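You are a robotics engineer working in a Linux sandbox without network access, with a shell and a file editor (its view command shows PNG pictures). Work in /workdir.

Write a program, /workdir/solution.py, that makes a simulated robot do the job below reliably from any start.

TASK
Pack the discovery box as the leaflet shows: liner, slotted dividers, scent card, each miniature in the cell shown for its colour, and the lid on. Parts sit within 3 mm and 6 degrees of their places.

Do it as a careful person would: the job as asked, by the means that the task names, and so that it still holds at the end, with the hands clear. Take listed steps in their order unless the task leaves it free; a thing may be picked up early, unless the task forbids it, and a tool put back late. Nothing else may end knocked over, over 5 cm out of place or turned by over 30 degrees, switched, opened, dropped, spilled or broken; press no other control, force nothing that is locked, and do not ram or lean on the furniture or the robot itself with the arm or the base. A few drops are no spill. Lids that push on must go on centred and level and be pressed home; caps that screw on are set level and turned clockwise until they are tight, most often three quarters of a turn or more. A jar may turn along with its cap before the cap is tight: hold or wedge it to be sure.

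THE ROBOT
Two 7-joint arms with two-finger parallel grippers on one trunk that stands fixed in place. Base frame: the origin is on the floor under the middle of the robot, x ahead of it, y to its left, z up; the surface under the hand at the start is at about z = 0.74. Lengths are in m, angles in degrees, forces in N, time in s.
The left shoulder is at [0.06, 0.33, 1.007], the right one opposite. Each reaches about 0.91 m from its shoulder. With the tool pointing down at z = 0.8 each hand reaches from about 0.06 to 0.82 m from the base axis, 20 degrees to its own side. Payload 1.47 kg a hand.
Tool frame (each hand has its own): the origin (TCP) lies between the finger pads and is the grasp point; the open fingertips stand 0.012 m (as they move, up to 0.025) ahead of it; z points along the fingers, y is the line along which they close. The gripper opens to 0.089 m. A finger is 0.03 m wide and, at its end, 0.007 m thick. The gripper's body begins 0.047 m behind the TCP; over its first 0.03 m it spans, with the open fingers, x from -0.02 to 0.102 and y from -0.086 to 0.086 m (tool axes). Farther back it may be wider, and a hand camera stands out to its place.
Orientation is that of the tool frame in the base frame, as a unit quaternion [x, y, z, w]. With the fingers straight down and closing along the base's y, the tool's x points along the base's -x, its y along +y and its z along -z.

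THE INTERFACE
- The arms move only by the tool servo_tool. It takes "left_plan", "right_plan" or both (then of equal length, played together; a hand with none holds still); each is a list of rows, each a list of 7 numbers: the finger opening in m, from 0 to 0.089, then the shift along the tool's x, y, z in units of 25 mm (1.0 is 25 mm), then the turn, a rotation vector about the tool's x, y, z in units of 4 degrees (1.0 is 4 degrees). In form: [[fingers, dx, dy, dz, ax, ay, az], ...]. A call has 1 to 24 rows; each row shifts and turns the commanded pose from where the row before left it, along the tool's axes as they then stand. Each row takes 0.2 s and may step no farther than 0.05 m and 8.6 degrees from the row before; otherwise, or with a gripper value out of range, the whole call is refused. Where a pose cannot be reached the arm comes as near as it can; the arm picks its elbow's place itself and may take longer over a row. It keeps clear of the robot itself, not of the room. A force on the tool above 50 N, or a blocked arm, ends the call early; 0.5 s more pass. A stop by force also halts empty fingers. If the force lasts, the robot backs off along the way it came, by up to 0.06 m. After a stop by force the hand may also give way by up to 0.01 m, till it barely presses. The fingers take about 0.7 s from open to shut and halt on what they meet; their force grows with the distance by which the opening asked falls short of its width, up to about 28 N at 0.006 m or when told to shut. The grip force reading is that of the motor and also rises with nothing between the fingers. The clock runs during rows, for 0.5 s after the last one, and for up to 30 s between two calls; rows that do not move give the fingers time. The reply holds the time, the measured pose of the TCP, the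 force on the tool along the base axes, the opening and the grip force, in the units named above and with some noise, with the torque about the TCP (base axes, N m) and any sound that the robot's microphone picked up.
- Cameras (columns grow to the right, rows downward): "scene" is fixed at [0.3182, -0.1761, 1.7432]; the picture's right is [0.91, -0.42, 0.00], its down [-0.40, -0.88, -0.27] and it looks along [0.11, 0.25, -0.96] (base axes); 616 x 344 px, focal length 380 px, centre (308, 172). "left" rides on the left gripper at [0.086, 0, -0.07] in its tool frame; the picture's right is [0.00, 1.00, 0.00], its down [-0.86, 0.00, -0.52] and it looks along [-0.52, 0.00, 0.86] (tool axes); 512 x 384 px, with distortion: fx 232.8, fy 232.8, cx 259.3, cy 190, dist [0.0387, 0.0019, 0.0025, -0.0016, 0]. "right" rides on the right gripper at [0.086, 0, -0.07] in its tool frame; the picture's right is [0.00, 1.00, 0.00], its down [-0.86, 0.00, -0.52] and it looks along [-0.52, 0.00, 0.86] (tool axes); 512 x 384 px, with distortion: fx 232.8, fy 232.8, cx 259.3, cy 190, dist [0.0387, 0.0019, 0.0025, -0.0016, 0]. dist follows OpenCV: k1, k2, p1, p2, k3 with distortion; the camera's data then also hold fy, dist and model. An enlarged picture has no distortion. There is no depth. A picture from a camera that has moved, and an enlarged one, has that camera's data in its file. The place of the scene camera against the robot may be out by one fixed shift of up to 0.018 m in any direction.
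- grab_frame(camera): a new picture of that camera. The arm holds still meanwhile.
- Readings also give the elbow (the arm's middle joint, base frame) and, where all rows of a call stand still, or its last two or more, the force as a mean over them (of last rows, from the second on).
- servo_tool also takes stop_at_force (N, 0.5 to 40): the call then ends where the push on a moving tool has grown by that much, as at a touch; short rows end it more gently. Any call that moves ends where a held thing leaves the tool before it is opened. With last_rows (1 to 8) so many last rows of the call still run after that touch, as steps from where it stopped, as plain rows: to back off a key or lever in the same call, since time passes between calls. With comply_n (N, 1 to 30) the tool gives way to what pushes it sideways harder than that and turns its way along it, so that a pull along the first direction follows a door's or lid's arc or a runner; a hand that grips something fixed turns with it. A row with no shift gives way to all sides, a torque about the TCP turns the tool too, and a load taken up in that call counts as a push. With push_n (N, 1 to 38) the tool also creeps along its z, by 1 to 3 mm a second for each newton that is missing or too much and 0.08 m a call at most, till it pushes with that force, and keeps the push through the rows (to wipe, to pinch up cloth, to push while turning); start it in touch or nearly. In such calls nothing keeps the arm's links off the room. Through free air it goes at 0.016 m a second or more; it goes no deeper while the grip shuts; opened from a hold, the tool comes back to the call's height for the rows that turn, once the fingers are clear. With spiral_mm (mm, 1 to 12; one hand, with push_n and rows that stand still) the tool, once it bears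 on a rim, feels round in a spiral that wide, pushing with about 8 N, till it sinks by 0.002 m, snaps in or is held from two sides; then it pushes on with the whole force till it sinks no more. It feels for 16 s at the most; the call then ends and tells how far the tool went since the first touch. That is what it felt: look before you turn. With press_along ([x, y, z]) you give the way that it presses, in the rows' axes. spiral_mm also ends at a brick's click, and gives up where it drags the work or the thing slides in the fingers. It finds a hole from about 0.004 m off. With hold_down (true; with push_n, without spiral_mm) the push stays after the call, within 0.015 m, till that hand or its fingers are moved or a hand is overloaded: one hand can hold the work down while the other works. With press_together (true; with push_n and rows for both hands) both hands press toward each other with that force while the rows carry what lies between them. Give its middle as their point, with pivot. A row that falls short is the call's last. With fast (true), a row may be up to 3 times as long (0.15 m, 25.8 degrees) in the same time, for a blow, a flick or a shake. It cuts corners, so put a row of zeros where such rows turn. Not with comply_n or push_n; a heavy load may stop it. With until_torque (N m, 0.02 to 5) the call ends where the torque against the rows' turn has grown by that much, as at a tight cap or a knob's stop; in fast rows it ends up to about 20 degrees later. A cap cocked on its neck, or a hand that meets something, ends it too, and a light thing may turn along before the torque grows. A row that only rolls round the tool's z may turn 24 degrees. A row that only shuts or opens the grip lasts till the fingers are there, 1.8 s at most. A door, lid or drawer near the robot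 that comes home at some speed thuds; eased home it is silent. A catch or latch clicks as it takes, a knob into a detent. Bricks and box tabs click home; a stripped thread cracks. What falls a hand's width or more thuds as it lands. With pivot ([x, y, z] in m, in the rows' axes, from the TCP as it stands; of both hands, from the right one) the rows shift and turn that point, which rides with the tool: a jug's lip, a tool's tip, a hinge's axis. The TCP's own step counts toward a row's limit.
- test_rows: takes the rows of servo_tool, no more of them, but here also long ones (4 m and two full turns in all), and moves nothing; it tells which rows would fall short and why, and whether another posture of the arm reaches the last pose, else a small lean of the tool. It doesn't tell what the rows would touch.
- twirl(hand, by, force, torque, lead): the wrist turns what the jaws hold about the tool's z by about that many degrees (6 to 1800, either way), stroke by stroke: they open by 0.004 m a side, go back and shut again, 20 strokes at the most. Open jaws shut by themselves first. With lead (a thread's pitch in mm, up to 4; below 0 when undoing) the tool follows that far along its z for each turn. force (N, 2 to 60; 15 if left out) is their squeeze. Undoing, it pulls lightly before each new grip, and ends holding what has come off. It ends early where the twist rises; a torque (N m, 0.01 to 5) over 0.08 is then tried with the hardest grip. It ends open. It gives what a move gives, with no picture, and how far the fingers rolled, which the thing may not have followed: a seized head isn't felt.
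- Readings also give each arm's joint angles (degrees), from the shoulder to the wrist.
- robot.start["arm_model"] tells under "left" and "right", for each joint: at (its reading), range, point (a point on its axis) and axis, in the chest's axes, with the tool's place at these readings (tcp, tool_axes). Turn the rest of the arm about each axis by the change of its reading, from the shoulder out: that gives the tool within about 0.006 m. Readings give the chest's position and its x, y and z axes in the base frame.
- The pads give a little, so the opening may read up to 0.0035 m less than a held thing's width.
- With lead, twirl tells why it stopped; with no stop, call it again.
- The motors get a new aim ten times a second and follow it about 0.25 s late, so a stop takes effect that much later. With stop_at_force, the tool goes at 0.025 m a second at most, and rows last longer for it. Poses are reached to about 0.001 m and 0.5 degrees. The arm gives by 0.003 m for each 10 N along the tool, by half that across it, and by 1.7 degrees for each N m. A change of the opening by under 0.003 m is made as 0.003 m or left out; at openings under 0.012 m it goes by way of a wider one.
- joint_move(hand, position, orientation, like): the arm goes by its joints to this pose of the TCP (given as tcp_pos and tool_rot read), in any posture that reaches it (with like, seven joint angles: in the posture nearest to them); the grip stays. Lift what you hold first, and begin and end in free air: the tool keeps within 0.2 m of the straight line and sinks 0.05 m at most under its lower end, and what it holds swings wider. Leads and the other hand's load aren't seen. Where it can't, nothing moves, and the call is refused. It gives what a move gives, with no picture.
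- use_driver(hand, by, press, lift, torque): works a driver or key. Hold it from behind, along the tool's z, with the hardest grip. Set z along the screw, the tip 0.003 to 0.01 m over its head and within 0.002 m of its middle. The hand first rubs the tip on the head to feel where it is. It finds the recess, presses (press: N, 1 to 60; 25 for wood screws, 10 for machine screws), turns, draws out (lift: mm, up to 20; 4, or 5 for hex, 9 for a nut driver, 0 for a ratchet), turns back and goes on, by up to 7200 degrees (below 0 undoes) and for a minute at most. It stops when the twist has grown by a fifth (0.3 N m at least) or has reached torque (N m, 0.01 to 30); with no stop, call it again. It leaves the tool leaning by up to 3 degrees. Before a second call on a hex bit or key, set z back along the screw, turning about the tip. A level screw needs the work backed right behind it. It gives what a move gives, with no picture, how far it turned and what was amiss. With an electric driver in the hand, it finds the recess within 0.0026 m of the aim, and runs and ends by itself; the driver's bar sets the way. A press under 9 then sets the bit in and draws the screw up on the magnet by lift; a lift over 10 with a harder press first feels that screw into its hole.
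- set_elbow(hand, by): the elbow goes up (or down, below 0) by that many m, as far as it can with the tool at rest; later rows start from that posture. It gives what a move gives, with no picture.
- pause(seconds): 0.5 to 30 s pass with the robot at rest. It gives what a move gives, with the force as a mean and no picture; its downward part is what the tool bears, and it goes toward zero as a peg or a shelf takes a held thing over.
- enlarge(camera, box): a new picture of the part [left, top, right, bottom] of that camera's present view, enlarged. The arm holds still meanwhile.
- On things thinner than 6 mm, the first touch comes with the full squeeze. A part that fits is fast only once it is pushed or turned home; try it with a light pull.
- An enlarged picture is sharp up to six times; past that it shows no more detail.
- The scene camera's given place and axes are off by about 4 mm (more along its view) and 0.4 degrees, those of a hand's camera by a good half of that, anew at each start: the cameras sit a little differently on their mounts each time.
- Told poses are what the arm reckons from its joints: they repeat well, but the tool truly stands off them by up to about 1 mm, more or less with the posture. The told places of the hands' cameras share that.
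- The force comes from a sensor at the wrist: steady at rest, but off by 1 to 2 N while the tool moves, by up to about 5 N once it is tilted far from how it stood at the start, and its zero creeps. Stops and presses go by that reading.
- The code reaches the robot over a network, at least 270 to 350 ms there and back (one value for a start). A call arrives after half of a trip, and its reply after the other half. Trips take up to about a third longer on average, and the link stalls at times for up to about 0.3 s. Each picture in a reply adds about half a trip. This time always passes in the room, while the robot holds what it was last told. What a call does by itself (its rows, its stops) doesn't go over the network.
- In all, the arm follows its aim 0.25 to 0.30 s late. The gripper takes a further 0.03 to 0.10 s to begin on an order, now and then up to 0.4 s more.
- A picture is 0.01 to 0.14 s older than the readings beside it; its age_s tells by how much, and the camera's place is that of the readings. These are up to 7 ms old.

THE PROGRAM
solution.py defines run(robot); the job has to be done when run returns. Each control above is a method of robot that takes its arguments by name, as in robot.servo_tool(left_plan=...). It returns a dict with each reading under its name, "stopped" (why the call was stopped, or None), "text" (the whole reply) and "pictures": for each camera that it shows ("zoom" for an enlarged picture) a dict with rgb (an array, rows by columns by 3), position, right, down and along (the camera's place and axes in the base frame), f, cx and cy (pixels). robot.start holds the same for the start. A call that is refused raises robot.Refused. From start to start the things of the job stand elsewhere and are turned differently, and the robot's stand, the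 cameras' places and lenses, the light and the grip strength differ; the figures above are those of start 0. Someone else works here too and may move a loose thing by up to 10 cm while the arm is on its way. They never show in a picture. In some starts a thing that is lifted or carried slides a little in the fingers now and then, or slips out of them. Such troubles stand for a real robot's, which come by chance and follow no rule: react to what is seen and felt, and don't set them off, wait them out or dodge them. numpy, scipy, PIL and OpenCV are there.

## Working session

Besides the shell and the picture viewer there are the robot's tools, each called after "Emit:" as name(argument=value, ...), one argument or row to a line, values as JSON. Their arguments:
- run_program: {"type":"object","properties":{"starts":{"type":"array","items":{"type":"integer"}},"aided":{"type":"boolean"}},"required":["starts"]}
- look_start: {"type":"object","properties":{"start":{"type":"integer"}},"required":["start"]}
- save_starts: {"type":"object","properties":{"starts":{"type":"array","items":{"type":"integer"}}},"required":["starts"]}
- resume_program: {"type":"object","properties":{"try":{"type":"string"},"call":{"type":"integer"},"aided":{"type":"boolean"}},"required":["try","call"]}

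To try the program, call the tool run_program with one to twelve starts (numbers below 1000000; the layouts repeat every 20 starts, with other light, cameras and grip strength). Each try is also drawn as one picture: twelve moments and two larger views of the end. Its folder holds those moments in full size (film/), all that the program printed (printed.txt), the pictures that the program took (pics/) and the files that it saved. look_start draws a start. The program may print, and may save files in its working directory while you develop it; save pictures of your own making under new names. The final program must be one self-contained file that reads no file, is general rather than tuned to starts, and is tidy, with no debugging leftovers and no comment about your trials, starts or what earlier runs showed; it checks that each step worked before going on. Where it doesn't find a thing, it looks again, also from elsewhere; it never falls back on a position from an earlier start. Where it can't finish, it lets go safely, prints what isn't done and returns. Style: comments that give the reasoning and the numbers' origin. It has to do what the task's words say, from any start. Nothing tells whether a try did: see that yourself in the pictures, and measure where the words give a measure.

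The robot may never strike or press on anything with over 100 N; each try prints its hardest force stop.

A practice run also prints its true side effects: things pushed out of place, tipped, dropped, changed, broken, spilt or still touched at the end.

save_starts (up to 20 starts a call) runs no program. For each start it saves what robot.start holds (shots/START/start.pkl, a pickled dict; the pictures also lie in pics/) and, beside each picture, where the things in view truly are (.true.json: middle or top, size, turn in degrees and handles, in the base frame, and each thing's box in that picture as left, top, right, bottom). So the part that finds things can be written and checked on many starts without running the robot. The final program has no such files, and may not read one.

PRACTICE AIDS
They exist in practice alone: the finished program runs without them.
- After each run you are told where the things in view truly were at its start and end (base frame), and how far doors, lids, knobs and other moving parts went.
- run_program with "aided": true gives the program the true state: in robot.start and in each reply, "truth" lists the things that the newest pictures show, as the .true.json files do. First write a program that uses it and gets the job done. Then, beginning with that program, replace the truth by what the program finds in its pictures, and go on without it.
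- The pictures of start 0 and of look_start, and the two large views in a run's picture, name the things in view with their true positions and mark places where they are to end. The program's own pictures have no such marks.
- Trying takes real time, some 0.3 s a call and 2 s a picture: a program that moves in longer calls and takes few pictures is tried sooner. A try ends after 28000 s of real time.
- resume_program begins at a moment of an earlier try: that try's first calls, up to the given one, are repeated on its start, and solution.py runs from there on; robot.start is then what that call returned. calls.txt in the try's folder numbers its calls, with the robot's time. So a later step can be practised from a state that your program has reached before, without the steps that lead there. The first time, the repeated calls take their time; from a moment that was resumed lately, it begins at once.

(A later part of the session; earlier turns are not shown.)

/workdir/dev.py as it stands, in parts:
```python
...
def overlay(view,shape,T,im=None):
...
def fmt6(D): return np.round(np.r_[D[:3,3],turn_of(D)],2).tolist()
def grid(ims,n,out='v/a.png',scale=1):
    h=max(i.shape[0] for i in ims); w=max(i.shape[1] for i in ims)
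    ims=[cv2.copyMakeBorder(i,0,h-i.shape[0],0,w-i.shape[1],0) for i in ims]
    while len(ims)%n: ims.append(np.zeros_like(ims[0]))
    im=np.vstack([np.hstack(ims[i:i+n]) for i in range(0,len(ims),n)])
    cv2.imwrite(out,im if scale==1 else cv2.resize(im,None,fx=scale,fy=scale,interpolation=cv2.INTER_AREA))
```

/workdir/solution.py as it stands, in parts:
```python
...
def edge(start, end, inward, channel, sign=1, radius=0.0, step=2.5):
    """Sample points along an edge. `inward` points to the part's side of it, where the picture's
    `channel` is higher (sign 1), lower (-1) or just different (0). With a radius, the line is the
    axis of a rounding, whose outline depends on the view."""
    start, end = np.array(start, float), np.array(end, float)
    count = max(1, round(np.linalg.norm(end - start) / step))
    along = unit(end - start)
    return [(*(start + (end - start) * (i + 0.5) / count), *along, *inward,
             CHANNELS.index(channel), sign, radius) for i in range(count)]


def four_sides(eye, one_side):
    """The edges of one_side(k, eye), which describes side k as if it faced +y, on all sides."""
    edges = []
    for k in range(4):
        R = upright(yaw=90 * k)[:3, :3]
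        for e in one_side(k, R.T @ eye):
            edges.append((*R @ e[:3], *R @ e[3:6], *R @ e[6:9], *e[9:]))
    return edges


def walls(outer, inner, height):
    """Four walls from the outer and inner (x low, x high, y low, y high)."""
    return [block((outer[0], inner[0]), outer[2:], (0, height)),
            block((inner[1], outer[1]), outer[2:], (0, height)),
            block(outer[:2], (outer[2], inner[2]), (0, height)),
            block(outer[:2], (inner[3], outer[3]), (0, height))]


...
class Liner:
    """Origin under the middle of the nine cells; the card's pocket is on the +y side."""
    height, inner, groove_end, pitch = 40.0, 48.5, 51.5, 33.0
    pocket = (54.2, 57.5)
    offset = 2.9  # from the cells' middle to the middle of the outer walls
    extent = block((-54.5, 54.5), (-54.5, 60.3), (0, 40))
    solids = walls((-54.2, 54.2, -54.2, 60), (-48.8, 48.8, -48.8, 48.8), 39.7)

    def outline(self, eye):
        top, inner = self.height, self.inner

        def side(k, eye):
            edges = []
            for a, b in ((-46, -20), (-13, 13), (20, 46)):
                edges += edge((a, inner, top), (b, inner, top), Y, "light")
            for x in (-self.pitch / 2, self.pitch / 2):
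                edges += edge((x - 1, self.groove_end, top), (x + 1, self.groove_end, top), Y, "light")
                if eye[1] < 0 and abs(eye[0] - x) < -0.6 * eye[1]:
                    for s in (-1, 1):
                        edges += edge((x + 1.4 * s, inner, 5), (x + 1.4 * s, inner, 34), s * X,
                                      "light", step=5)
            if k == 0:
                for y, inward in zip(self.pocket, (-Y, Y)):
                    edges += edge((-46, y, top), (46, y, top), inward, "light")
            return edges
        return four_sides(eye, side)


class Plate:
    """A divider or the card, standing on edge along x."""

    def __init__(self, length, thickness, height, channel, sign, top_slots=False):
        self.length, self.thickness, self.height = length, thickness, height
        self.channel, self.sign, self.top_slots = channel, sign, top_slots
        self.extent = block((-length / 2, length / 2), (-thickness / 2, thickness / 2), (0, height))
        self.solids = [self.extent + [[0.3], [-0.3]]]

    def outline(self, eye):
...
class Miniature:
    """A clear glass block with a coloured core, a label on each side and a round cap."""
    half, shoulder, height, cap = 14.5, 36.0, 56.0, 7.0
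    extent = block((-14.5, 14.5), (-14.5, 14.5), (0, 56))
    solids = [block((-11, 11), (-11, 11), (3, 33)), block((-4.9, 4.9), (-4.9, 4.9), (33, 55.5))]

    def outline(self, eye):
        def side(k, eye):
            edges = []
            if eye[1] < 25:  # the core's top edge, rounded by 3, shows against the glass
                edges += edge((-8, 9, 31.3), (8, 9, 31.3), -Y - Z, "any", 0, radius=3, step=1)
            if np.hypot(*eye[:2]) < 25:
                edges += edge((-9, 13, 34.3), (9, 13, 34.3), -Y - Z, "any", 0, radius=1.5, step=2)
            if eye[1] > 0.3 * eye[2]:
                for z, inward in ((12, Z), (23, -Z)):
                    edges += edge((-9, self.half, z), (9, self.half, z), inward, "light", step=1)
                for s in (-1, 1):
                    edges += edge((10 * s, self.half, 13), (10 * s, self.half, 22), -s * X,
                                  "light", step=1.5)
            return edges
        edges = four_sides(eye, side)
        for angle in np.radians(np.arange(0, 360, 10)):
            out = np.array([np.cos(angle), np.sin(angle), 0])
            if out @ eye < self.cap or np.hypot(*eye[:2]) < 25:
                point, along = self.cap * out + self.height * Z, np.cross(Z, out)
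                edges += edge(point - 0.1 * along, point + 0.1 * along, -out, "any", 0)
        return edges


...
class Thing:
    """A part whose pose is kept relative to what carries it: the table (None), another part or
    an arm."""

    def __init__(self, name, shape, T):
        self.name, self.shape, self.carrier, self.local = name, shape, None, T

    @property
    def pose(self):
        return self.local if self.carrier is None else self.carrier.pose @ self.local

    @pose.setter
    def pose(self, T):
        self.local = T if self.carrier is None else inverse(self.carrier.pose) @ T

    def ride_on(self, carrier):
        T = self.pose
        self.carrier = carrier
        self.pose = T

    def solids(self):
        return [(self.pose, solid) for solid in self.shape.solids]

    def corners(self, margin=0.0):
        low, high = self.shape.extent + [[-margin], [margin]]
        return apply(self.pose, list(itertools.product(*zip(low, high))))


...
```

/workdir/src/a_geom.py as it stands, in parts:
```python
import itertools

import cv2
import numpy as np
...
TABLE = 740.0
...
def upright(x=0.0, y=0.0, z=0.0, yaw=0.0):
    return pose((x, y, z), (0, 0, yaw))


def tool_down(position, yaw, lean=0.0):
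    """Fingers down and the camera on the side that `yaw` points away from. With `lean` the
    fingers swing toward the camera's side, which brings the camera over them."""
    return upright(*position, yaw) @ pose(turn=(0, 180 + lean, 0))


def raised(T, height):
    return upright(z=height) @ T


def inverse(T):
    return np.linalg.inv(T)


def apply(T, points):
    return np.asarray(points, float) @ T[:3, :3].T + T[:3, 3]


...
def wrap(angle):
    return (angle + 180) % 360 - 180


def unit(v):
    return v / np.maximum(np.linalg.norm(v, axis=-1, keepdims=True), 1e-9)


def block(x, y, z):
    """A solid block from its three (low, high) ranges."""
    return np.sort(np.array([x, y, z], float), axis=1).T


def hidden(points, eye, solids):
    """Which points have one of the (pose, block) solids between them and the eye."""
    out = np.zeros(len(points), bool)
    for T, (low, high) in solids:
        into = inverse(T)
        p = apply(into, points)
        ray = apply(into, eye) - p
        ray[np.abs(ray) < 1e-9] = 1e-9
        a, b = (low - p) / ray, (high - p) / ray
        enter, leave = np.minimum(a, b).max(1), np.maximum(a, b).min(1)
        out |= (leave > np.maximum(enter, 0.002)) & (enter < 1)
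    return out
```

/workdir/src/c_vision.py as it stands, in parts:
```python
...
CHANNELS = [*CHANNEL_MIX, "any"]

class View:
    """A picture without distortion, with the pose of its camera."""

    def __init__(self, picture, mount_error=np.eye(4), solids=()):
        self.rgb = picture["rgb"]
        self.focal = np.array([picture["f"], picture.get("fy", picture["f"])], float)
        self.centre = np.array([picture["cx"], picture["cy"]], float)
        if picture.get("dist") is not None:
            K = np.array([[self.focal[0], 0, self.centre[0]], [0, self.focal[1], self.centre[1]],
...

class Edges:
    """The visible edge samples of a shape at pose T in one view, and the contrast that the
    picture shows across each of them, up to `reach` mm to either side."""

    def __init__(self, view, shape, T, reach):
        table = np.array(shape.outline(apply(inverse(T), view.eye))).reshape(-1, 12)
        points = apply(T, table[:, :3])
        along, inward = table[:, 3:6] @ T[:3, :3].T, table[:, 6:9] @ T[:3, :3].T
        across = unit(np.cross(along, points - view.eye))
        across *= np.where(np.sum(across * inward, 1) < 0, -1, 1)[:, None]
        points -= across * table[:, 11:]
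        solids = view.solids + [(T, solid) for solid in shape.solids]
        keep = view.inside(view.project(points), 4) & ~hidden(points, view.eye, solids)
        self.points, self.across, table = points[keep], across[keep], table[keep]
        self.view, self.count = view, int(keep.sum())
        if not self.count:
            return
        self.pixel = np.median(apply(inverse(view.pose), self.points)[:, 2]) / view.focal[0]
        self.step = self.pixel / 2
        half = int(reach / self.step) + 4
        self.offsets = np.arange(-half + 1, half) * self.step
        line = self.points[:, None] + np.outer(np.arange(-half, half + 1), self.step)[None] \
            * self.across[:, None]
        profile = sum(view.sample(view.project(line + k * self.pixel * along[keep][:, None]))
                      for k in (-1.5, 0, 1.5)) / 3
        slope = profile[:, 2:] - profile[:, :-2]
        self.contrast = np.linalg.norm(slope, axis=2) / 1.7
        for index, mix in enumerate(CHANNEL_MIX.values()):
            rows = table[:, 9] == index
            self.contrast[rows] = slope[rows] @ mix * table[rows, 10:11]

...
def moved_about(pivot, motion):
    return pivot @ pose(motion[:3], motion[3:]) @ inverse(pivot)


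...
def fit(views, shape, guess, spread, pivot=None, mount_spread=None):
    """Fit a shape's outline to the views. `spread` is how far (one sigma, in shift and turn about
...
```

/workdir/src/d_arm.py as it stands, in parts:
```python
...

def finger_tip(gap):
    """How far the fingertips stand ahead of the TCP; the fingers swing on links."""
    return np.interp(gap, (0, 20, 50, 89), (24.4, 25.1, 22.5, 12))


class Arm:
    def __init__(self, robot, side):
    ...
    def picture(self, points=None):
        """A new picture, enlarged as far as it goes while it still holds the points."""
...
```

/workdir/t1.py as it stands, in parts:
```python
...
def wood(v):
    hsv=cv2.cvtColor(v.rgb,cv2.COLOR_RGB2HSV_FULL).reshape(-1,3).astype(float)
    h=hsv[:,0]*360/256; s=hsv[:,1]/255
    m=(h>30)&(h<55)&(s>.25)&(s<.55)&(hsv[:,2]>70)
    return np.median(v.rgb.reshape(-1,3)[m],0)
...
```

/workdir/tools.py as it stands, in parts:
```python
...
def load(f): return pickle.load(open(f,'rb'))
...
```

View /workdir/v/a.png

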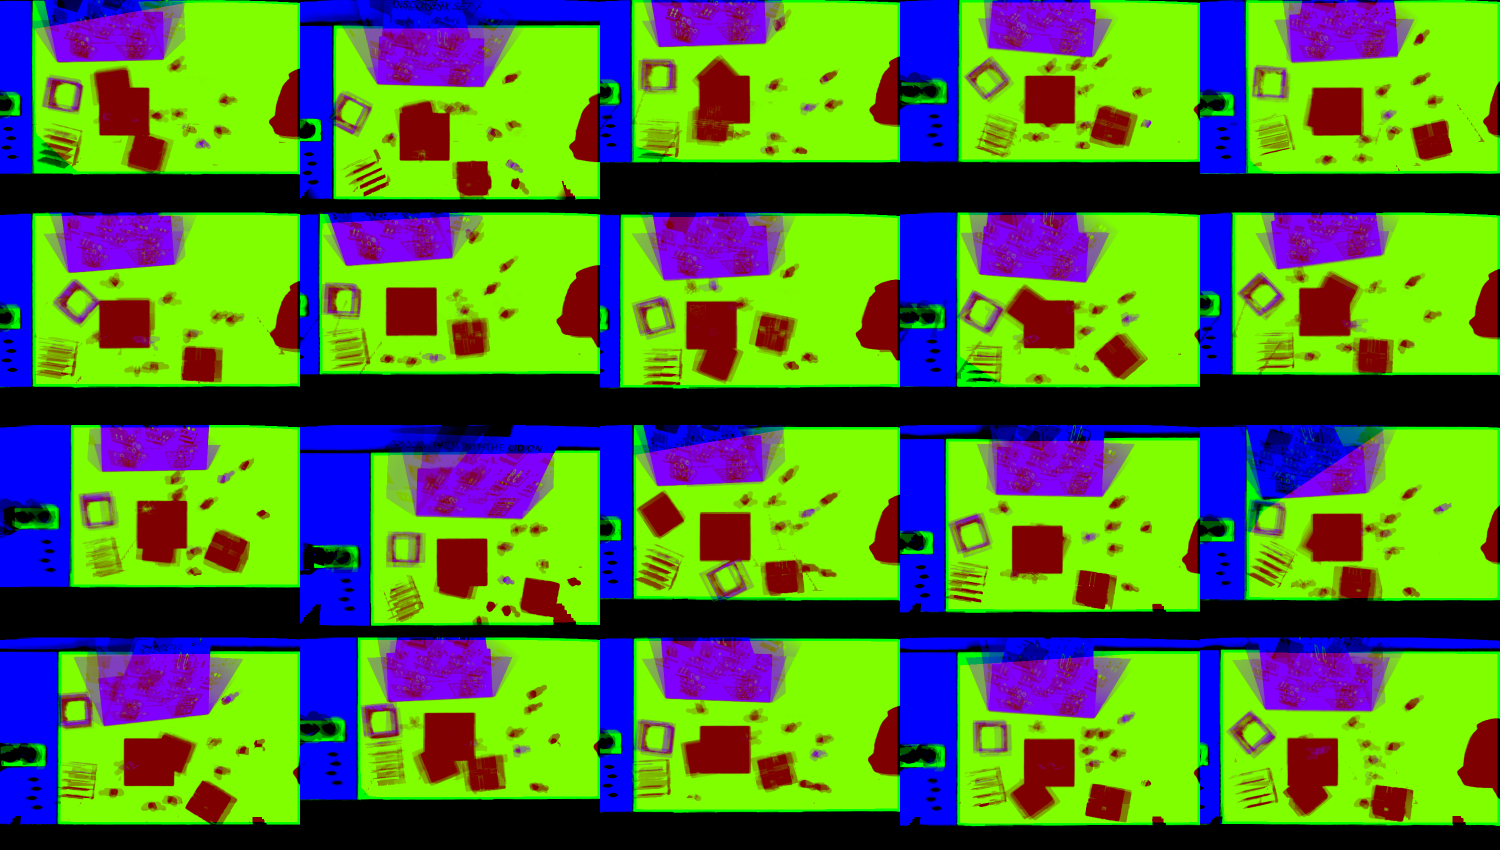

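```bash
cd /workdir; python3 - <<'EOF'
s=open('src/a_geom.py').read()
s=s.replace("import itertools\n","import itertools\nfrom functools import cached_property\n")
s=s.replace('''def raised(T, height):''','''def finger_tip(gap):
    """How far the fingertips stand ahead of the TCP; the fingers swing on links."""
    return np.interp(gap, (0, 20, 50, 89), (24.4, 25.1, 22.5, 12))


def raised(T, height):''')
s=s.replace('''def hidden(''','''def corners_of(solid, margin=0.0):
    return np.array(list(itertools.product(*zip(solid[0] - margin, solid[1] + margin))))


def hidden(''')
open('src/a_geom.py','w').write(s)
EOF
cat > src/b_shapes.py <<'EOF'
# ---------------------------------------------------------------- the parts of the kit
# Their sizes were measured by fitting these outlines to close-ups from several sides.

def edge(start, end, inward, channel, sign=1, radius=0.0, step=2.5):
    """Sample points along an edge. `inward` points to the part's side of it, where the picture's
    `channel` is higher (sign 1), lower (-1) or just different (0). With a radius, the line is the
    axis of a rounding, whose outline depends on the view."""
    start, end = np.array(start, float), np.array(end, float)
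    count = max(1, round(np.linalg.norm(end - start) / step))
    along = unit(end - start)
    return [(*(start + (end - start) * (i + 0.5) / count), *along, *inward,
             CHANNELS.index(channel), sign, radius) for i in range(count)]


def placed(T, outline, eye):
    """The edges of outline(eye) for something that stands at T."""
    R = T[:3, :3]
    return [(*apply(T, e[:3]), *R @ e[3:6], *R @ e[6:9], *e[9:])
            for e in outline(apply(inverse(T), eye))]


def four_sides(eye, one_side):
    """The edges of one_side(k, eye), which describes side k as if it faced +y, on all sides."""
    return [e for k in range(4)
            for e in placed(upright(yaw=90 * k), lambda local: one_side(k, local), eye)]


def walls(outer, inner, height):
    """Four walls from the outer and inner (x low, x high, y low, y high)."""
    return [block((outer[0], inner[0]), outer[2:], (0, height)),
            block((inner[1], outer[1]), outer[2:], (0, height)),
            block(outer[:2], (outer[2], inner[2]), (0, height)),
            block(outer[:2], (inner[3], outer[3]), (0, height))]


def square_ring(inner, outer):
    return lambda x, y: (np.maximum(abs(x), abs(y)) >= inner) & (np.maximum(abs(x), abs(y)) < outer)


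def round_ring(inner, outer):
    return lambda x, y: (np.hypot(x, y) >= inner) & (np.hypot(x, y) < outer)


def strips(x_from, x_to, y_middles, half_width):
    """Strips along x, on both sides of the y axis."""
    return lambda x, y: ((abs(x) >= x_from) & (abs(x) < x_to)
                         & np.any([abs(y - middle) < half_width for middle in y_middles], 0))


class Shape:
    """A kind of part, with its origin under its middle.

    extent        the block that holds it
    solids        blocks that hide what lies behind them
    outline(eye)  the edges that show from `eye`, for measuring its pose
    pattern       (weight, colours, height, region) terms by which it is spotted on the table
    grips(lean)   tool poses that hold it; the fingers then read `width`"""

    turns = range(0, 90, 4)  # headings at which the pattern is tried
    guesses = (0, 90)  # further turns that only the outline can tell apart
    symmetry = 2  # in how many headings it looks and fits the same
    spread = (2, 2, 1, 1, 1, 2)  # of a spotted pose; it may stand on the edge of the 2 mm mat
    leans = (0,)

    def pinch(self, tips, yaw, lean=0.0):
        """The tool pose that has the middle of the fingertips at `tips`."""
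        return tool_down(tips, yaw, lean) @ pose((0, 0, -finger_tip(self.width)))


class Box(Shape):
    half, height, wall, floor = (58.5, 61.4), 30.0, 3.0, 3.0
    extent = block((-58.5, 58.5), (-61.4, 61.4), (0, 30))
    solids = walls((-57.5, 57.5, -60.4, 60.4), (-55.8, 55.8, -58.7, 58.7), 29)
    pattern = [(0.6, "maroon", 18, square_ring(45, 58)), (0.4, "maroon", 18, square_ring(0, 30)),
               (-0.7, "maroon", 18, square_ring(66, 76)), (-1, "gold", 40, square_ring(0, 20))]

    def outline(self, eye):
        def side(k, eye):
            out, r = self.half[1 - k % 2], 1.0
            top, inner = self.height - r, out - self.wall
            if eye[1] > out:
                return edge((-52, out - r, r), (52, out - r, r), Z, "maroon", radius=r)
            return (edge((-54, out - r, top), (54, out - r, top), -Y - Z, "maroon", radius=r)
                    + edge((-50, inner, self.floor), (50, inner, self.floor), Y, "any", 0, step=5))
        return four_sides(eye, side)


class Liner(Shape):
    """Origin under the middle of the nine cells; the card's pocket is on the +y side."""
    height, inner, groove_end, pitch, width = 40.0, 48.5, 51.5, 33.0, 6.0
    pocket = (54.2, 57.5)
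    offset = 2.9  # from the cells' middle to the middle of the outer walls
    extent = block((-54.5, 54.5), (-54.5, 60.3), (0, 40))
    solids = walls((-54.2, 54.2, -54.2, 60), (-48.8, 48.8, -48.8, 48.8), 39.7)
    pattern = [(1.2, "white", 41, square_ring(50, 55)), (-0.7, "white", 41, square_ring(0, 35)),
               (-0.5, "white", 41, square_ring(62, 70))]
    guesses, symmetry = (0, 90, 180, 270), 1

    def outline(self, eye):
        top, inner = self.height, self.inner

        def side(k, eye):
            edges = []
            for a, b in ((-46, -20), (-13, 13), (20, 46)):
                edges += edge((a, inner, top), (b, inner, top), Y, "light")
            for x in (-self.pitch / 2, self.pitch / 2):
                edges += edge((x - 1, self.groove_end, top), (x + 1, self.groove_end, top), Y, "light")
                if eye[1] < 0 and abs(eye[0] - x) < -0.6 * eye[1]:
                    for s in (-1, 1):
                        edges += edge((x + 1.4 * s, inner, 5), (x + 1.4 * s, inner, 34), s * X,
                                      "light", step=5)
            if k == 0:
                for y, inward in zip(self.pocket, (-Y, Y)):
                    edges += edge((-46, y, top), (46, y, top), inward, "light")
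            return edges
        return four_sides(eye, side)

    def grips(self, lean):
        """By the middle of a plain wall, 11 deep: the liner stands 13 out of the box."""
        return [upright(yaw=wall) @ self.pinch((0, -self.groove_end, self.height - 11), yaw)
                for wall in (-90, 0, 90) for yaw in (0, 180)]


class Plate(Shape):
    """A divider or the card, standing on edge along x."""
    depth = 10.0  # of the grip

    def __init__(self, length, width, height, colour, channel, sign):
        self.length, self.width, self.height = length, width, height
        self.colour, self.channel, self.sign = colour, channel, sign
        self.extent = block((-length / 2, length / 2), (-width / 2, width / 2), (0, height))
        self.solids = [self.extent + [[0.3], [-0.3]]]

    def outline(self, eye):
        low, high = self.extent
        middle = (low + high) / 2
        edges = []
        for axis in range(3):
            i, j = [k for k in range(3) if k != axis]
            for si, sj in itertools.product((0, 1), repeat=2):
                start = middle.copy()
                start[i], start[j] = self.extent[si, i], self.extent[sj, j]
                outward, end = np.sign(start - middle), start.copy()
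                facing = ((eye - start) * outward > 0).sum()
                if axis != 1 and facing == 1:
                    start[axis], end[axis] = low[axis] + 1.5, high[axis] - 1.5
                    edges += edge(start, end, -outward, self.channel, self.sign, step=1.5)
                elif axis == 1 and facing and abs(eye[1]) < 15:
                    # Seen edge-on, only these short edges tell where it ends, so they count often.
                    start[1], end[1] = -0.1, 0.1
                    look = (self.channel, self.sign) if facing == 1 else ("any", 0)
                    edges += 12 * edge(start, end, -outward, *look)
        return [e for e in edges if abs(abs(e[0]) - Liner.pitch / 2) > 3.5]

    def grips(self, lean):
        return [self.pinch((0, 0, self.height - self.depth), yaw) for yaw in (0, 180)]


BLACK_DIVIDER = Plate(102, 2, 36, "black", "light", -1)
YELLOW_DIVIDER = Plate(102, 2, 36, "gold", "yellow", 1)
CARD = Plate(85, 1, 58, "white", "light", 1)


class Rack(Shape):
    """A wooden block on a wooden table: it is known by the plates that still stand in it."""
    extent = block((-63, 63), (-78, 78), (0, 22))
    slots = (-60, -30, 0, 30, 60)
    turns, guesses, symmetry = range(0, 360, 4), (0,), 1

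    def __init__(self):
        self.plates = [(BLACK_DIVIDER, upright(0, -60, 12)), (BLACK_DIVIDER, upright(0, -30, 12)),
                       (YELLOW_DIVIDER, upright(0, 0, 12)), (YELLOW_DIVIDER, upright(0, 30, 12)),
                       (CARD, upright(0, 60, 4))]

    @property
    def solids(self):
        return [self.extent] + [plate.extent + T[:3, 3] + [[0.3], [-0.3]] for plate, T in self.plates]

    @property
    def pattern(self):
        filled = {T[1, 3]: plate.colour for plate, T in self.plates}
        terms = []
        for y in self.slots:
            colour, height = (filled[y], 35) if y in filled else ("black", 22)
            terms += [(0.4, colour, height, strips(0, 48, [y], 2)),
                      (-0.3, colour, height, strips(58, 66, [y], 4)),
                      (-0.15, colour, height, strips(0, 48, [y - 15, y + 15], 2))]
        return terms

    def outline(self, eye):
        return [e for plate, T in self.plates for e in placed(T, plate.outline, eye)]


class Miniature(Shape):
    """A clear glass block with a coloured core, a label on each side and a round cap."""
    half, height, width = 14.5, 56.0, 14.2
    extent = block((-14.5, 14.5), (-14.5, 14.5), (0, 56))
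    solids = [block((-9, 9), (-9, 9), (3, 30)), block((-4.9, 4.9), (-4.9, 4.9), (33, 55.5))]
    turns, guesses, symmetry = (0,), range(0, 90, 15), 4
    spread = (1.5, 1.5, 1, 2, 2, 5)
    leans = (0, 10, 20, 33, 45)

    def __init__(self, colour):
        self.colour = colour
        self.pattern = [(0.5, colour, 54, round_ring(0, 6)), (0.5, colour, 32, round_ring(0, 11)),
                        (-2, colour, 32, round_ring(26, 36))]

    def outline(self, eye):
        def side(k, eye):
            edges = []
            if abs(eye[1]) < 25:  # the rounded top edges of the core and of the glass
                edges += edge((-7, 9, 31.3), (7, 9, 31.3), -Y - Z, "any", 0, radius=3, step=1)
                edges += edge((-9, 13, 34.3), (9, 13, 34.3), -Y - Z, "any", 0, radius=1.5, step=2)
            if eye[1] - self.half > 0.2 * eye[2]:
                for z, inward in ((12.5, Z), (23.5, -Z)):
                    edges += edge((-9, 14.7, z), (9, 14.7, z), inward, "light", step=1)
                for s in (-1, 1):
                    edges += edge((10 * s, 14.7, 13), (10 * s, 14.7, 23), -s * X, "light", step=1.5)
            return edges
        edges = four_sides(eye, side)
        for angle in np.radians(np.arange(0, 360, 10)):
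            out = np.array([np.cos(angle), np.sin(angle), 0])
            if out @ eye < 0 or np.hypot(*eye[:2]) < 25:
                point, along = self.width / 2 * out + self.height * Z, np.cross(Z, out)
                edges += edge(point - 0.1 * along, point + 0.1 * along, -out, "any", 0)
        return edges

    def grips(self, lean):
        """By the cap, 12 deep. Leaning fingers move up and along, so that the lower corner of
        their 30 wide tips still clears the liner's top at 40."""
        slope = np.sin(np.radians(lean))
        return [self.pinch((0, 0, 44 + 4 * slope), yaw, lean) @ pose((12 * slope, 0, 0))
                for yaw in (0, 90, 180, 270)]


class Lid(Shape):
    """Too wide for the fingers, so it is held by its bow, which lies along x."""
    half, height, ribbon, width = Box.half, 40.0, 8.2, 19.0
    extent = block((-58.5, 58.5), (-61.4, 61.4), (0, 59))
    solids = [block((-58, 58), (-61, 61), (0.5, 39.5)), block((-37, 37), (-10.5, 10.5), (40, 59))]

    @property
    def pattern(self):
        def ribbons(x, y):
            return square_ring(0, 57)(x, y) & (np.minimum(abs(x), abs(y)) < 7)

        def quarters(x, y):
            return square_ring(0, 57)(x, y) & (np.minimum(abs(x), abs(y)) > 11)
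        return [(0.7, "gold", 40, ribbons), (0.3, "maroon", 40, quarters), (-0.7, "gold", 40, quarters)]

    def outline(self, eye):
        def side(k, eye):
            out, top, edges = self.half[1 - k % 2], self.height, []
            for s in (-1, 1):
                ends = (s * 11, out, top), (s * 56, out, top)
                edges += edge(*ends, -Y, "maroon") if eye[1] < out else edge(*ends, -Y, "any", 0)
                edges += edge((s * self.ribbon, 12, top), (s * self.ribbon, out - 2, top), s * X,
                              "maroon")
                if eye[1] > out + 10:
                    edges += edge((s * 11, out, 0), (s * 56, out, 0), Z, "any", 0, step=5)
            return edges
        return four_sides(eye, side)

    def grips(self, lean):
        return [self.pinch((0, 0, self.height + 2.5), yaw) for yaw in (0, 180)]


class Leaflet(Shape):
    """A board of 420 x 300 that leans back by 30 degrees; the origin is under its lower edge."""
    extent = block((-210, 210), (0, 400), (0, 264))
    solids = []
    board = pose((0, 0, 4), (-30, 0, 0))
    plan = pose((101.6, 0, 45.2))  # the drawing "from above", on the board
    scale = 0.556  # of that drawing
    pattern = [(0.6, "white", 4, strips(0, 205, [10], 10)), (0.2, "wood", 4, strips(0, 205, [-13], 9)),
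               (0.2, "wood", 4, strips(218, 238, [5], 15)), (-0.3, "white", 4, strips(0, 205, [-13], 9)),
               (-0.3, "white", 4, strips(218, 238, [0], 10))]
    turns = range(-120, -59, 2)  # it faces the robot

    def drawn(self, x, y):
        """Where the drawing shows the point x, y of the box; it has the card at the top."""
        return apply(self.board @ self.plan, (self.scale * x, 0, self.scale * y))

    def outline(self, eye):
        corners = [self.drawn(sx * Box.half[0], sy * Box.half[1])
                   for sx, sy in ((-1, -1), (1, -1), (1, 1), (-1, 1))]
        return [e for a, b in zip(corners, corners[1:] + corners[:1])
                for e in edge(a, b, self.drawn(0, 0) - (a + b) / 2, "light", -1)]


class Thing:
    """A part whose pose is kept relative to what carries it: the table (None), another part or
    an arm."""

    def __init__(self, name, shape, T=None):
        self.name, self.shape, self.carrier, self.local = name, shape, None, T

    @property
    def pose(self):
        return self.local if self.carrier is None else self.carrier.pose @ self.local

    @pose.setter
    def pose(self, T):
        self.local = T if self.carrier is None else inverse(self.carrier.pose) @ T

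    def ride_on(self, carrier):
        T = self.pose
        self.carrier = carrier
        self.pose = T

    def solids(self):
        return [(self.pose, solid) for solid in self.shape.solids]

    def corners(self, margin=0.0):
        return apply(self.pose, corners_of(self.shape.extent, margin))

    def inset(self, points):
        """How far inside its footprint the points are; negative outside."""
        flat = apply(inverse(self.pose), points)[..., :2]
        low, high = self.shape.extent[:, :2]
        return np.minimum(flat - low, high - flat).min(-1)


EOF
python3 - <<'EOF'
s=open('/workdir/src/c_vision.py').read()
a=s.index("class View:"); b=s.index("class Edges:")
new='''# Hue, half its range, and the ranges of saturation and of brightness (wood is 1), as measured
# in pictures balanced on the table's wood. The first nine are the miniatures' colours.
COLOURS = {
    "red": (2, 10, 0.42, 2, 0.62, 9), "orange": (24, 8, 0.52, 2, 0.7, 9),
    "yellow": (45, 8, 0.52, 2, 0.7, 9), "green": (112, 28, 0.24, 2, 0.4, 9),
    "teal": (180, 22, 0.26, 2, 0.45, 9), "blue": (228, 18, 0.3, 2, 0.45, 9),
    "purple": (272, 24, 0.24, 2, 0.4, 9), "pink": (337, 16, 0.2, 0.5, 0.78, 9),
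    "white": (0, 360, -1, 0.17, 0.8, 9),
    "maroon": (352, 18, 0.17, 2, 0.2, 0.95), "gold": (40, 10, 0.52, 2, 0.3, 9),
    "black": (0, 360, -1, 2, -1, 0.42), "wood": (35, 10, 0.22, 0.5, 0.55, 9),
    "mat": (0, 360, -1, 0.15, 0.35, 0.75)}
SCENTS = list(COLOURS)[:9]
WOOD = np.array([1, 0.85, 0.64])  # its colour where paper comes out neutral


def wood_in(rgb):
    """The colour that the table's wood has in a wide picture, or None if it shows too little."""
    hue, saturation, value = cv2.split(cv2.cvtColor(rgb.astype(np.float32) / 255, cv2.COLOR_RGB2HSV))
    wooden = (abs(hue - 40) < 13) & (abs(saturation - 0.4) < 0.15) & (value > 0.3)
    return np.median(rgb[wooden], 0) if wooden.mean() > 0.05 else None


class View:
    """A picture without distortion, with the pose of its camera and the solids that are known
    to stand in the way."""

    def __init__(self, picture, mount_error=np.eye(4), solids=(), wood=180 * WOOD):
        self.rgb = picture["rgb"]
        self.focal = np.array([picture["f"], picture.get("fy", picture["f"])], float)
        self.centre = np.array([picture["cx"], picture["cy"]], float)
        if picture.get("dist") is not None:
            K = np.array([[self.focal[0], 0, self.centre[0]], [0, self.focal[1], self.centre[1]],
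                          [0, 0, 1]])
            self.rgb = cv2.undistort(self.rgb, K, np.array(picture["dist"], float))
        axes = np.column_stack([picture[k] for k in ("right", "down", "along")])
        self.told = pose(1000 * np.array(picture["position"]),
                         np.degrees(Rotation.from_matrix(axes).as_rotvec()))
        self.pose = self.told @ mount_error
        self.solids, self.wood = list(solids), wood
        self.smooth = cv2.GaussianBlur(self.rgb.astype(np.float32), (0, 0), 0.6)
        self.image = self.smooth * (180 / max(float(np.percentile(self.smooth.max(2), 85)), 20))

    @property
    def eye(self):
        return self.pose[:3, 3]

    def project(self, points):
        c = apply(inverse(self.pose), points)
        return c[..., :2] / np.maximum(c[..., 2:], 1) * self.focal + self.centre

    def inside(self, pixels, margin=0):
        size = np.array(self.rgb.shape[1::-1])
        return np.all((pixels >= margin) & (pixels <= size - 1 - margin), axis=-1)

    def sample(self, image, points):
        """The image's values at an array (rows x columns x 3) of points."""
        return cv2.remap(image, self.project(points).astype(np.float32), None, cv2.INTER_LINEAR)

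    @cached_property
    def open(self):
        """1 where the picture shows the room rather than the hand or what it holds."""
        height, width = self.rgb.shape[:2]
        pixels = np.dstack(np.meshgrid(np.arange(0, width, 4), np.arange(0, height, 4)))
        rays = np.dstack([(pixels - self.centre) / self.focal, np.ones(pixels.shape[:2])])
        free = ~hidden(apply(self.pose, 400 * rays.reshape(-1, 3)), self.eye, self.solids)
        free = cv2.resize(free.reshape(rays.shape[:2]).astype(np.float32), (width, height))
        return cv2.erode(free * self.rgb.any(2), np.ones((7, 7)))

    @cached_property
    def hsv(self):
        return cv2.cvtColor((self.smooth * WOOD / self.wood).astype(np.float32), cv2.COLOR_RGB2HSV)


def likeness(hsv, colour):
    """From 0 to 1, how well pixels have a colour; the borders of its ranges are soft."""
    middle, reach, palest, deepest, darkest, lightest = COLOURS[colour]
    hue, saturation, value = np.moveaxis(hsv, -1, 0)
    margins = [(reach - abs(wrap(hue - middle))) / 4, (saturation - palest) / 0.08,
               (deepest - saturation) / 0.08, (value - darkest) / 0.1, (lightest - value) / 0.1]
    return np.clip(np.minimum.reduce(margins) + 0.5, 0, 1).astype(np.float32)


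class TableMap:
    """Views laid over each other on a level grid, to spot things by their colour patterns."""
    cell = 2.0

    def __init__(self, views, low, high):
        self.views, self.layers = views, {}
        x, y = np.meshgrid(*(np.arange(a, b, self.cell) for a, b in zip(low, high)))
        self.points = np.dstack([x, y, np.full(x.shape, TABLE)])

    def layer(self, colour, height):
        """In what share of the views the points at this height have the colour."""
        if (colour, height) not in self.layers:
            points, total, seen = self.points + height * Z, 0, 0
            for view in self.views:
                # Glare pales what is seen from straight above, and flat views smear it.
                slope = np.linalg.norm((points - view.eye)[..., :2], axis=2) / (view.eye[2] - TABLE)
                weight = np.interp(slope, (0.1, 0.3, 1, 1.5), (0.3, 1, 1, 0))
                weight *= view.sample(view.open, points)
                total += weight * view.sample(likeness(view.hsv, colour), points)
                seen += weight
            self.layers[colour, height] = (total / np.maximum(seen, 0.2)).astype(np.float32)
        return self.layers[colour, height]

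    def spot(self, shape, allowed, turns):
        """The pose where the shape's pattern fits best, and its score: about 1 for a clear find."""
        reach = np.ceil((np.abs(shape.extent[:, 0]).max() * 1.2 + 35) / self.cell)
        x, y = np.meshgrid(*2 * [np.arange(-reach, reach + 1) * self.cell])
        best = (None, -np.inf)
        for yaw in turns:
            cos, sin = np.cos(np.radians(yaw)), np.sin(np.radians(yaw))
            kernels = {}
            for weight, colour, height, region in shape.pattern:
                mask = region(cos * x + sin * y, cos * y - sin * x)
                kernels[colour, height] = kernels.get((colour, height), 0) + weight * mask / mask.sum()
            score = sum(cv2.filter2D(self.layer(*key), -1, kernel) for key, kernel in kernels.items())
            score[~allowed] = -np.inf
            cell = np.unravel_index(score.argmax(), score.shape)
            if score[cell] > best[1]:
                best = (upright(*self.points[cell], yaw), score[cell])
        return best


'''
s=s[:a].rstrip('\n')+'\n\n'+new+s[b:]
s=s.replace("view.sample(view.project(line + k * self.pixel * along[keep][:, None]))","view.sample(view.image, line + k * self.pixel * along[keep][:, None])")
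open('/workdir/src/c_vision.py','w').write(s)
EOF
cat >> dev.py <<'EOF'
def load_fit(path):
    d=pickle.load(open(path,'rb')); vs=[]
    for w in d['views']:
        T=w['told']; pic=dict(rgb=cv2.imdecode(w['rgb'],1),f=w['focal'][0],fy=w['focal'][1],cx=w['centre'][0],cy=w['centre'][1],position=T[:3,3]/1000,right=T[:3,0],down=T[:3,1],along=T[:3,2])
        v=View(pic,solids=w['solids'],wood=w.get('wood',180*WOOD)); v.pose=w['pose'].copy(); vs.append(v)
    a=d['attrs']; nm=d['shape']
    if nm=='Plate': sh=CARD if a['length']==85 else BLACK_DIVIDER if a['sign']<0 else YELLOW_DIVIDER
    elif nm=='Miniature': sh=Miniature(a['colour'])
    elif nm=='Rack': sh=Rack(); sh.plates=sh.plates[5-a['n']:]
    else: sh=globals()[nm]()
    d['views']=vs; d['shape']=sh
    return d
EOF
cat > t4.py <<'EOF'
from dev import *
ims=[]
for n in (13,16,20,22,26,29,33,35,39,42):
    d=load_fit(f'runs/007_start6/fits/{n:03d}_Plate.pkl'); pv=d['pivot']; g=d['guess']
    out=[]
    for dx in (-2,0,2):
        g2=moved_about(pv,np.array([dx,0,0,0,0,0.]))@g
        f=fit(d['views'],d['shape'],g2,(1.5,.5,.7,.5,1,.5),pv)
        out.append((round(f.matched,2),fmt6(inverse(pv)@f.pose@inverse(g)@pv), np.round(apply(inverse(g)@f.pose,(0,0,0))[0],2)))
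    print(n,*out,sep='\n   ')
    ims.append(overlay(d['views'][0],d['shape'],f.pose)[::-1,::-1][:,170:340])
grid(ims,10)
EOF
python3 t4.py | sed 's/np.float64//g'
```

```text
13
   ((0.54), [-0.65, -0.53, 0.06, -0.22, -0.08, -0.8], (-0.69))
   ((0.55), [-0.38, -0.53, -0.1, -0.26, 0.27, -0.77], (-0.22))
   ((0.45), [-0.15, -0.34, -0.25, -0.04, 0.54, -0.28], (0.15))
16
   ((0.79), [-0.81, -0.29, 0.12, 0.37, -0.03, 0.23], (-0.82))
   ((0.78), [-0.72, -0.28, -0.03, 0.38, -0.03, 0.23], (-0.73))
   ((0.78), [-0.66, -0.27, -0.18, 0.38, -0.07, 0.22], (-0.69))
20
   ((0.86), [-0.87, -0.77, 0.06, -0.11, -0.17, -0.29], (-0.96))
   ((0.87), [-0.61, -0.78, -0.1, -0.1, 0.17, -0.25], (-0.51))
   ((0.87), [-0.32, -0.78, -0.27, -0.1, 0.53, -0.24], (-0.03))
22
   ((0.92), [-0.69, -0.04, 0.09, -0.17, -0.08, 0.09], (-0.73))
   ((0.92), [-0.61, -0.04, -0.05, -0.16, -0.07, 0.09], (-0.65))
   ((0.93), [-0.54, -0.03, -0.19, -0.16, -0.07, 0.1], (-0.58))
26
   ((0.99), [-0.62, -0.4, 0.1, 0.05, -0.01, -0.02], (-0.62))
   ((0.99), [-0.53, -0.39, -0.04, 0.06, -0.01, -0.02], (-0.53))
   ((0.99), [-0.46, -0.39, -0.19, 0.06, -0.03, -0.02], (-0.47))
29
   ((1.0), [0.01, 0.24, 0.15, -0.0, 0.31, 0.21], (0.19))
   ((1.0), [-0.17, 0.22, 0.01, 0.0, -0.19, 0.22], (-0.28))
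   ((1.0), [-0.1, 0.23, -0.13, 0.01, -0.2, 0.22], (-0.21))
33
   ((1.0), [1.25, -0.33, 0.24, -0.01, -0.05, -0.06], (1.22))
   ((0.97), [1.29, -0.25, 0.1, 0.05, -0.13, -0.16], (1.22))
   ((0.98), [1.38, -0.27, -0.04, 0.06, -0.12, -0.12], (1.31))
35
   ((0.97), [1.43, 0.33, 0.26, -0.08, 0.08, 0.34], (1.47))
   ((1.0), [1.49, 0.37, 0.12, -0.2, 0.05, 0.44], (1.52))
   ((1.0), [1.57, 0.38, -0.03, -0.18, 0.05, 0.41], (1.6))
39
   ((0.9), [0.45, -0.32, 0.22, 0.01, -0.07, -0.1], (0.39))
   ((0.91), [0.53, -0.32, 0.05, 0.01, -0.13, -0.09], (0.41))
   ((0.91), [0.64, -0.32, -0.12, 0.01, -0.17, -0.09], (0.48))
42
   ((0.93), [0.01, -0.32, 0.18, -0.23, -0.12, -0.25], (-0.1))
   ((0.93), [0.09, -0.32, 0.01, -0.23, -0.2, -0.25], (-0.09))
   ((0.93), [0.2, -0.32, -0.16, -0.23, -0.23, -0.24], (-0.01))
```

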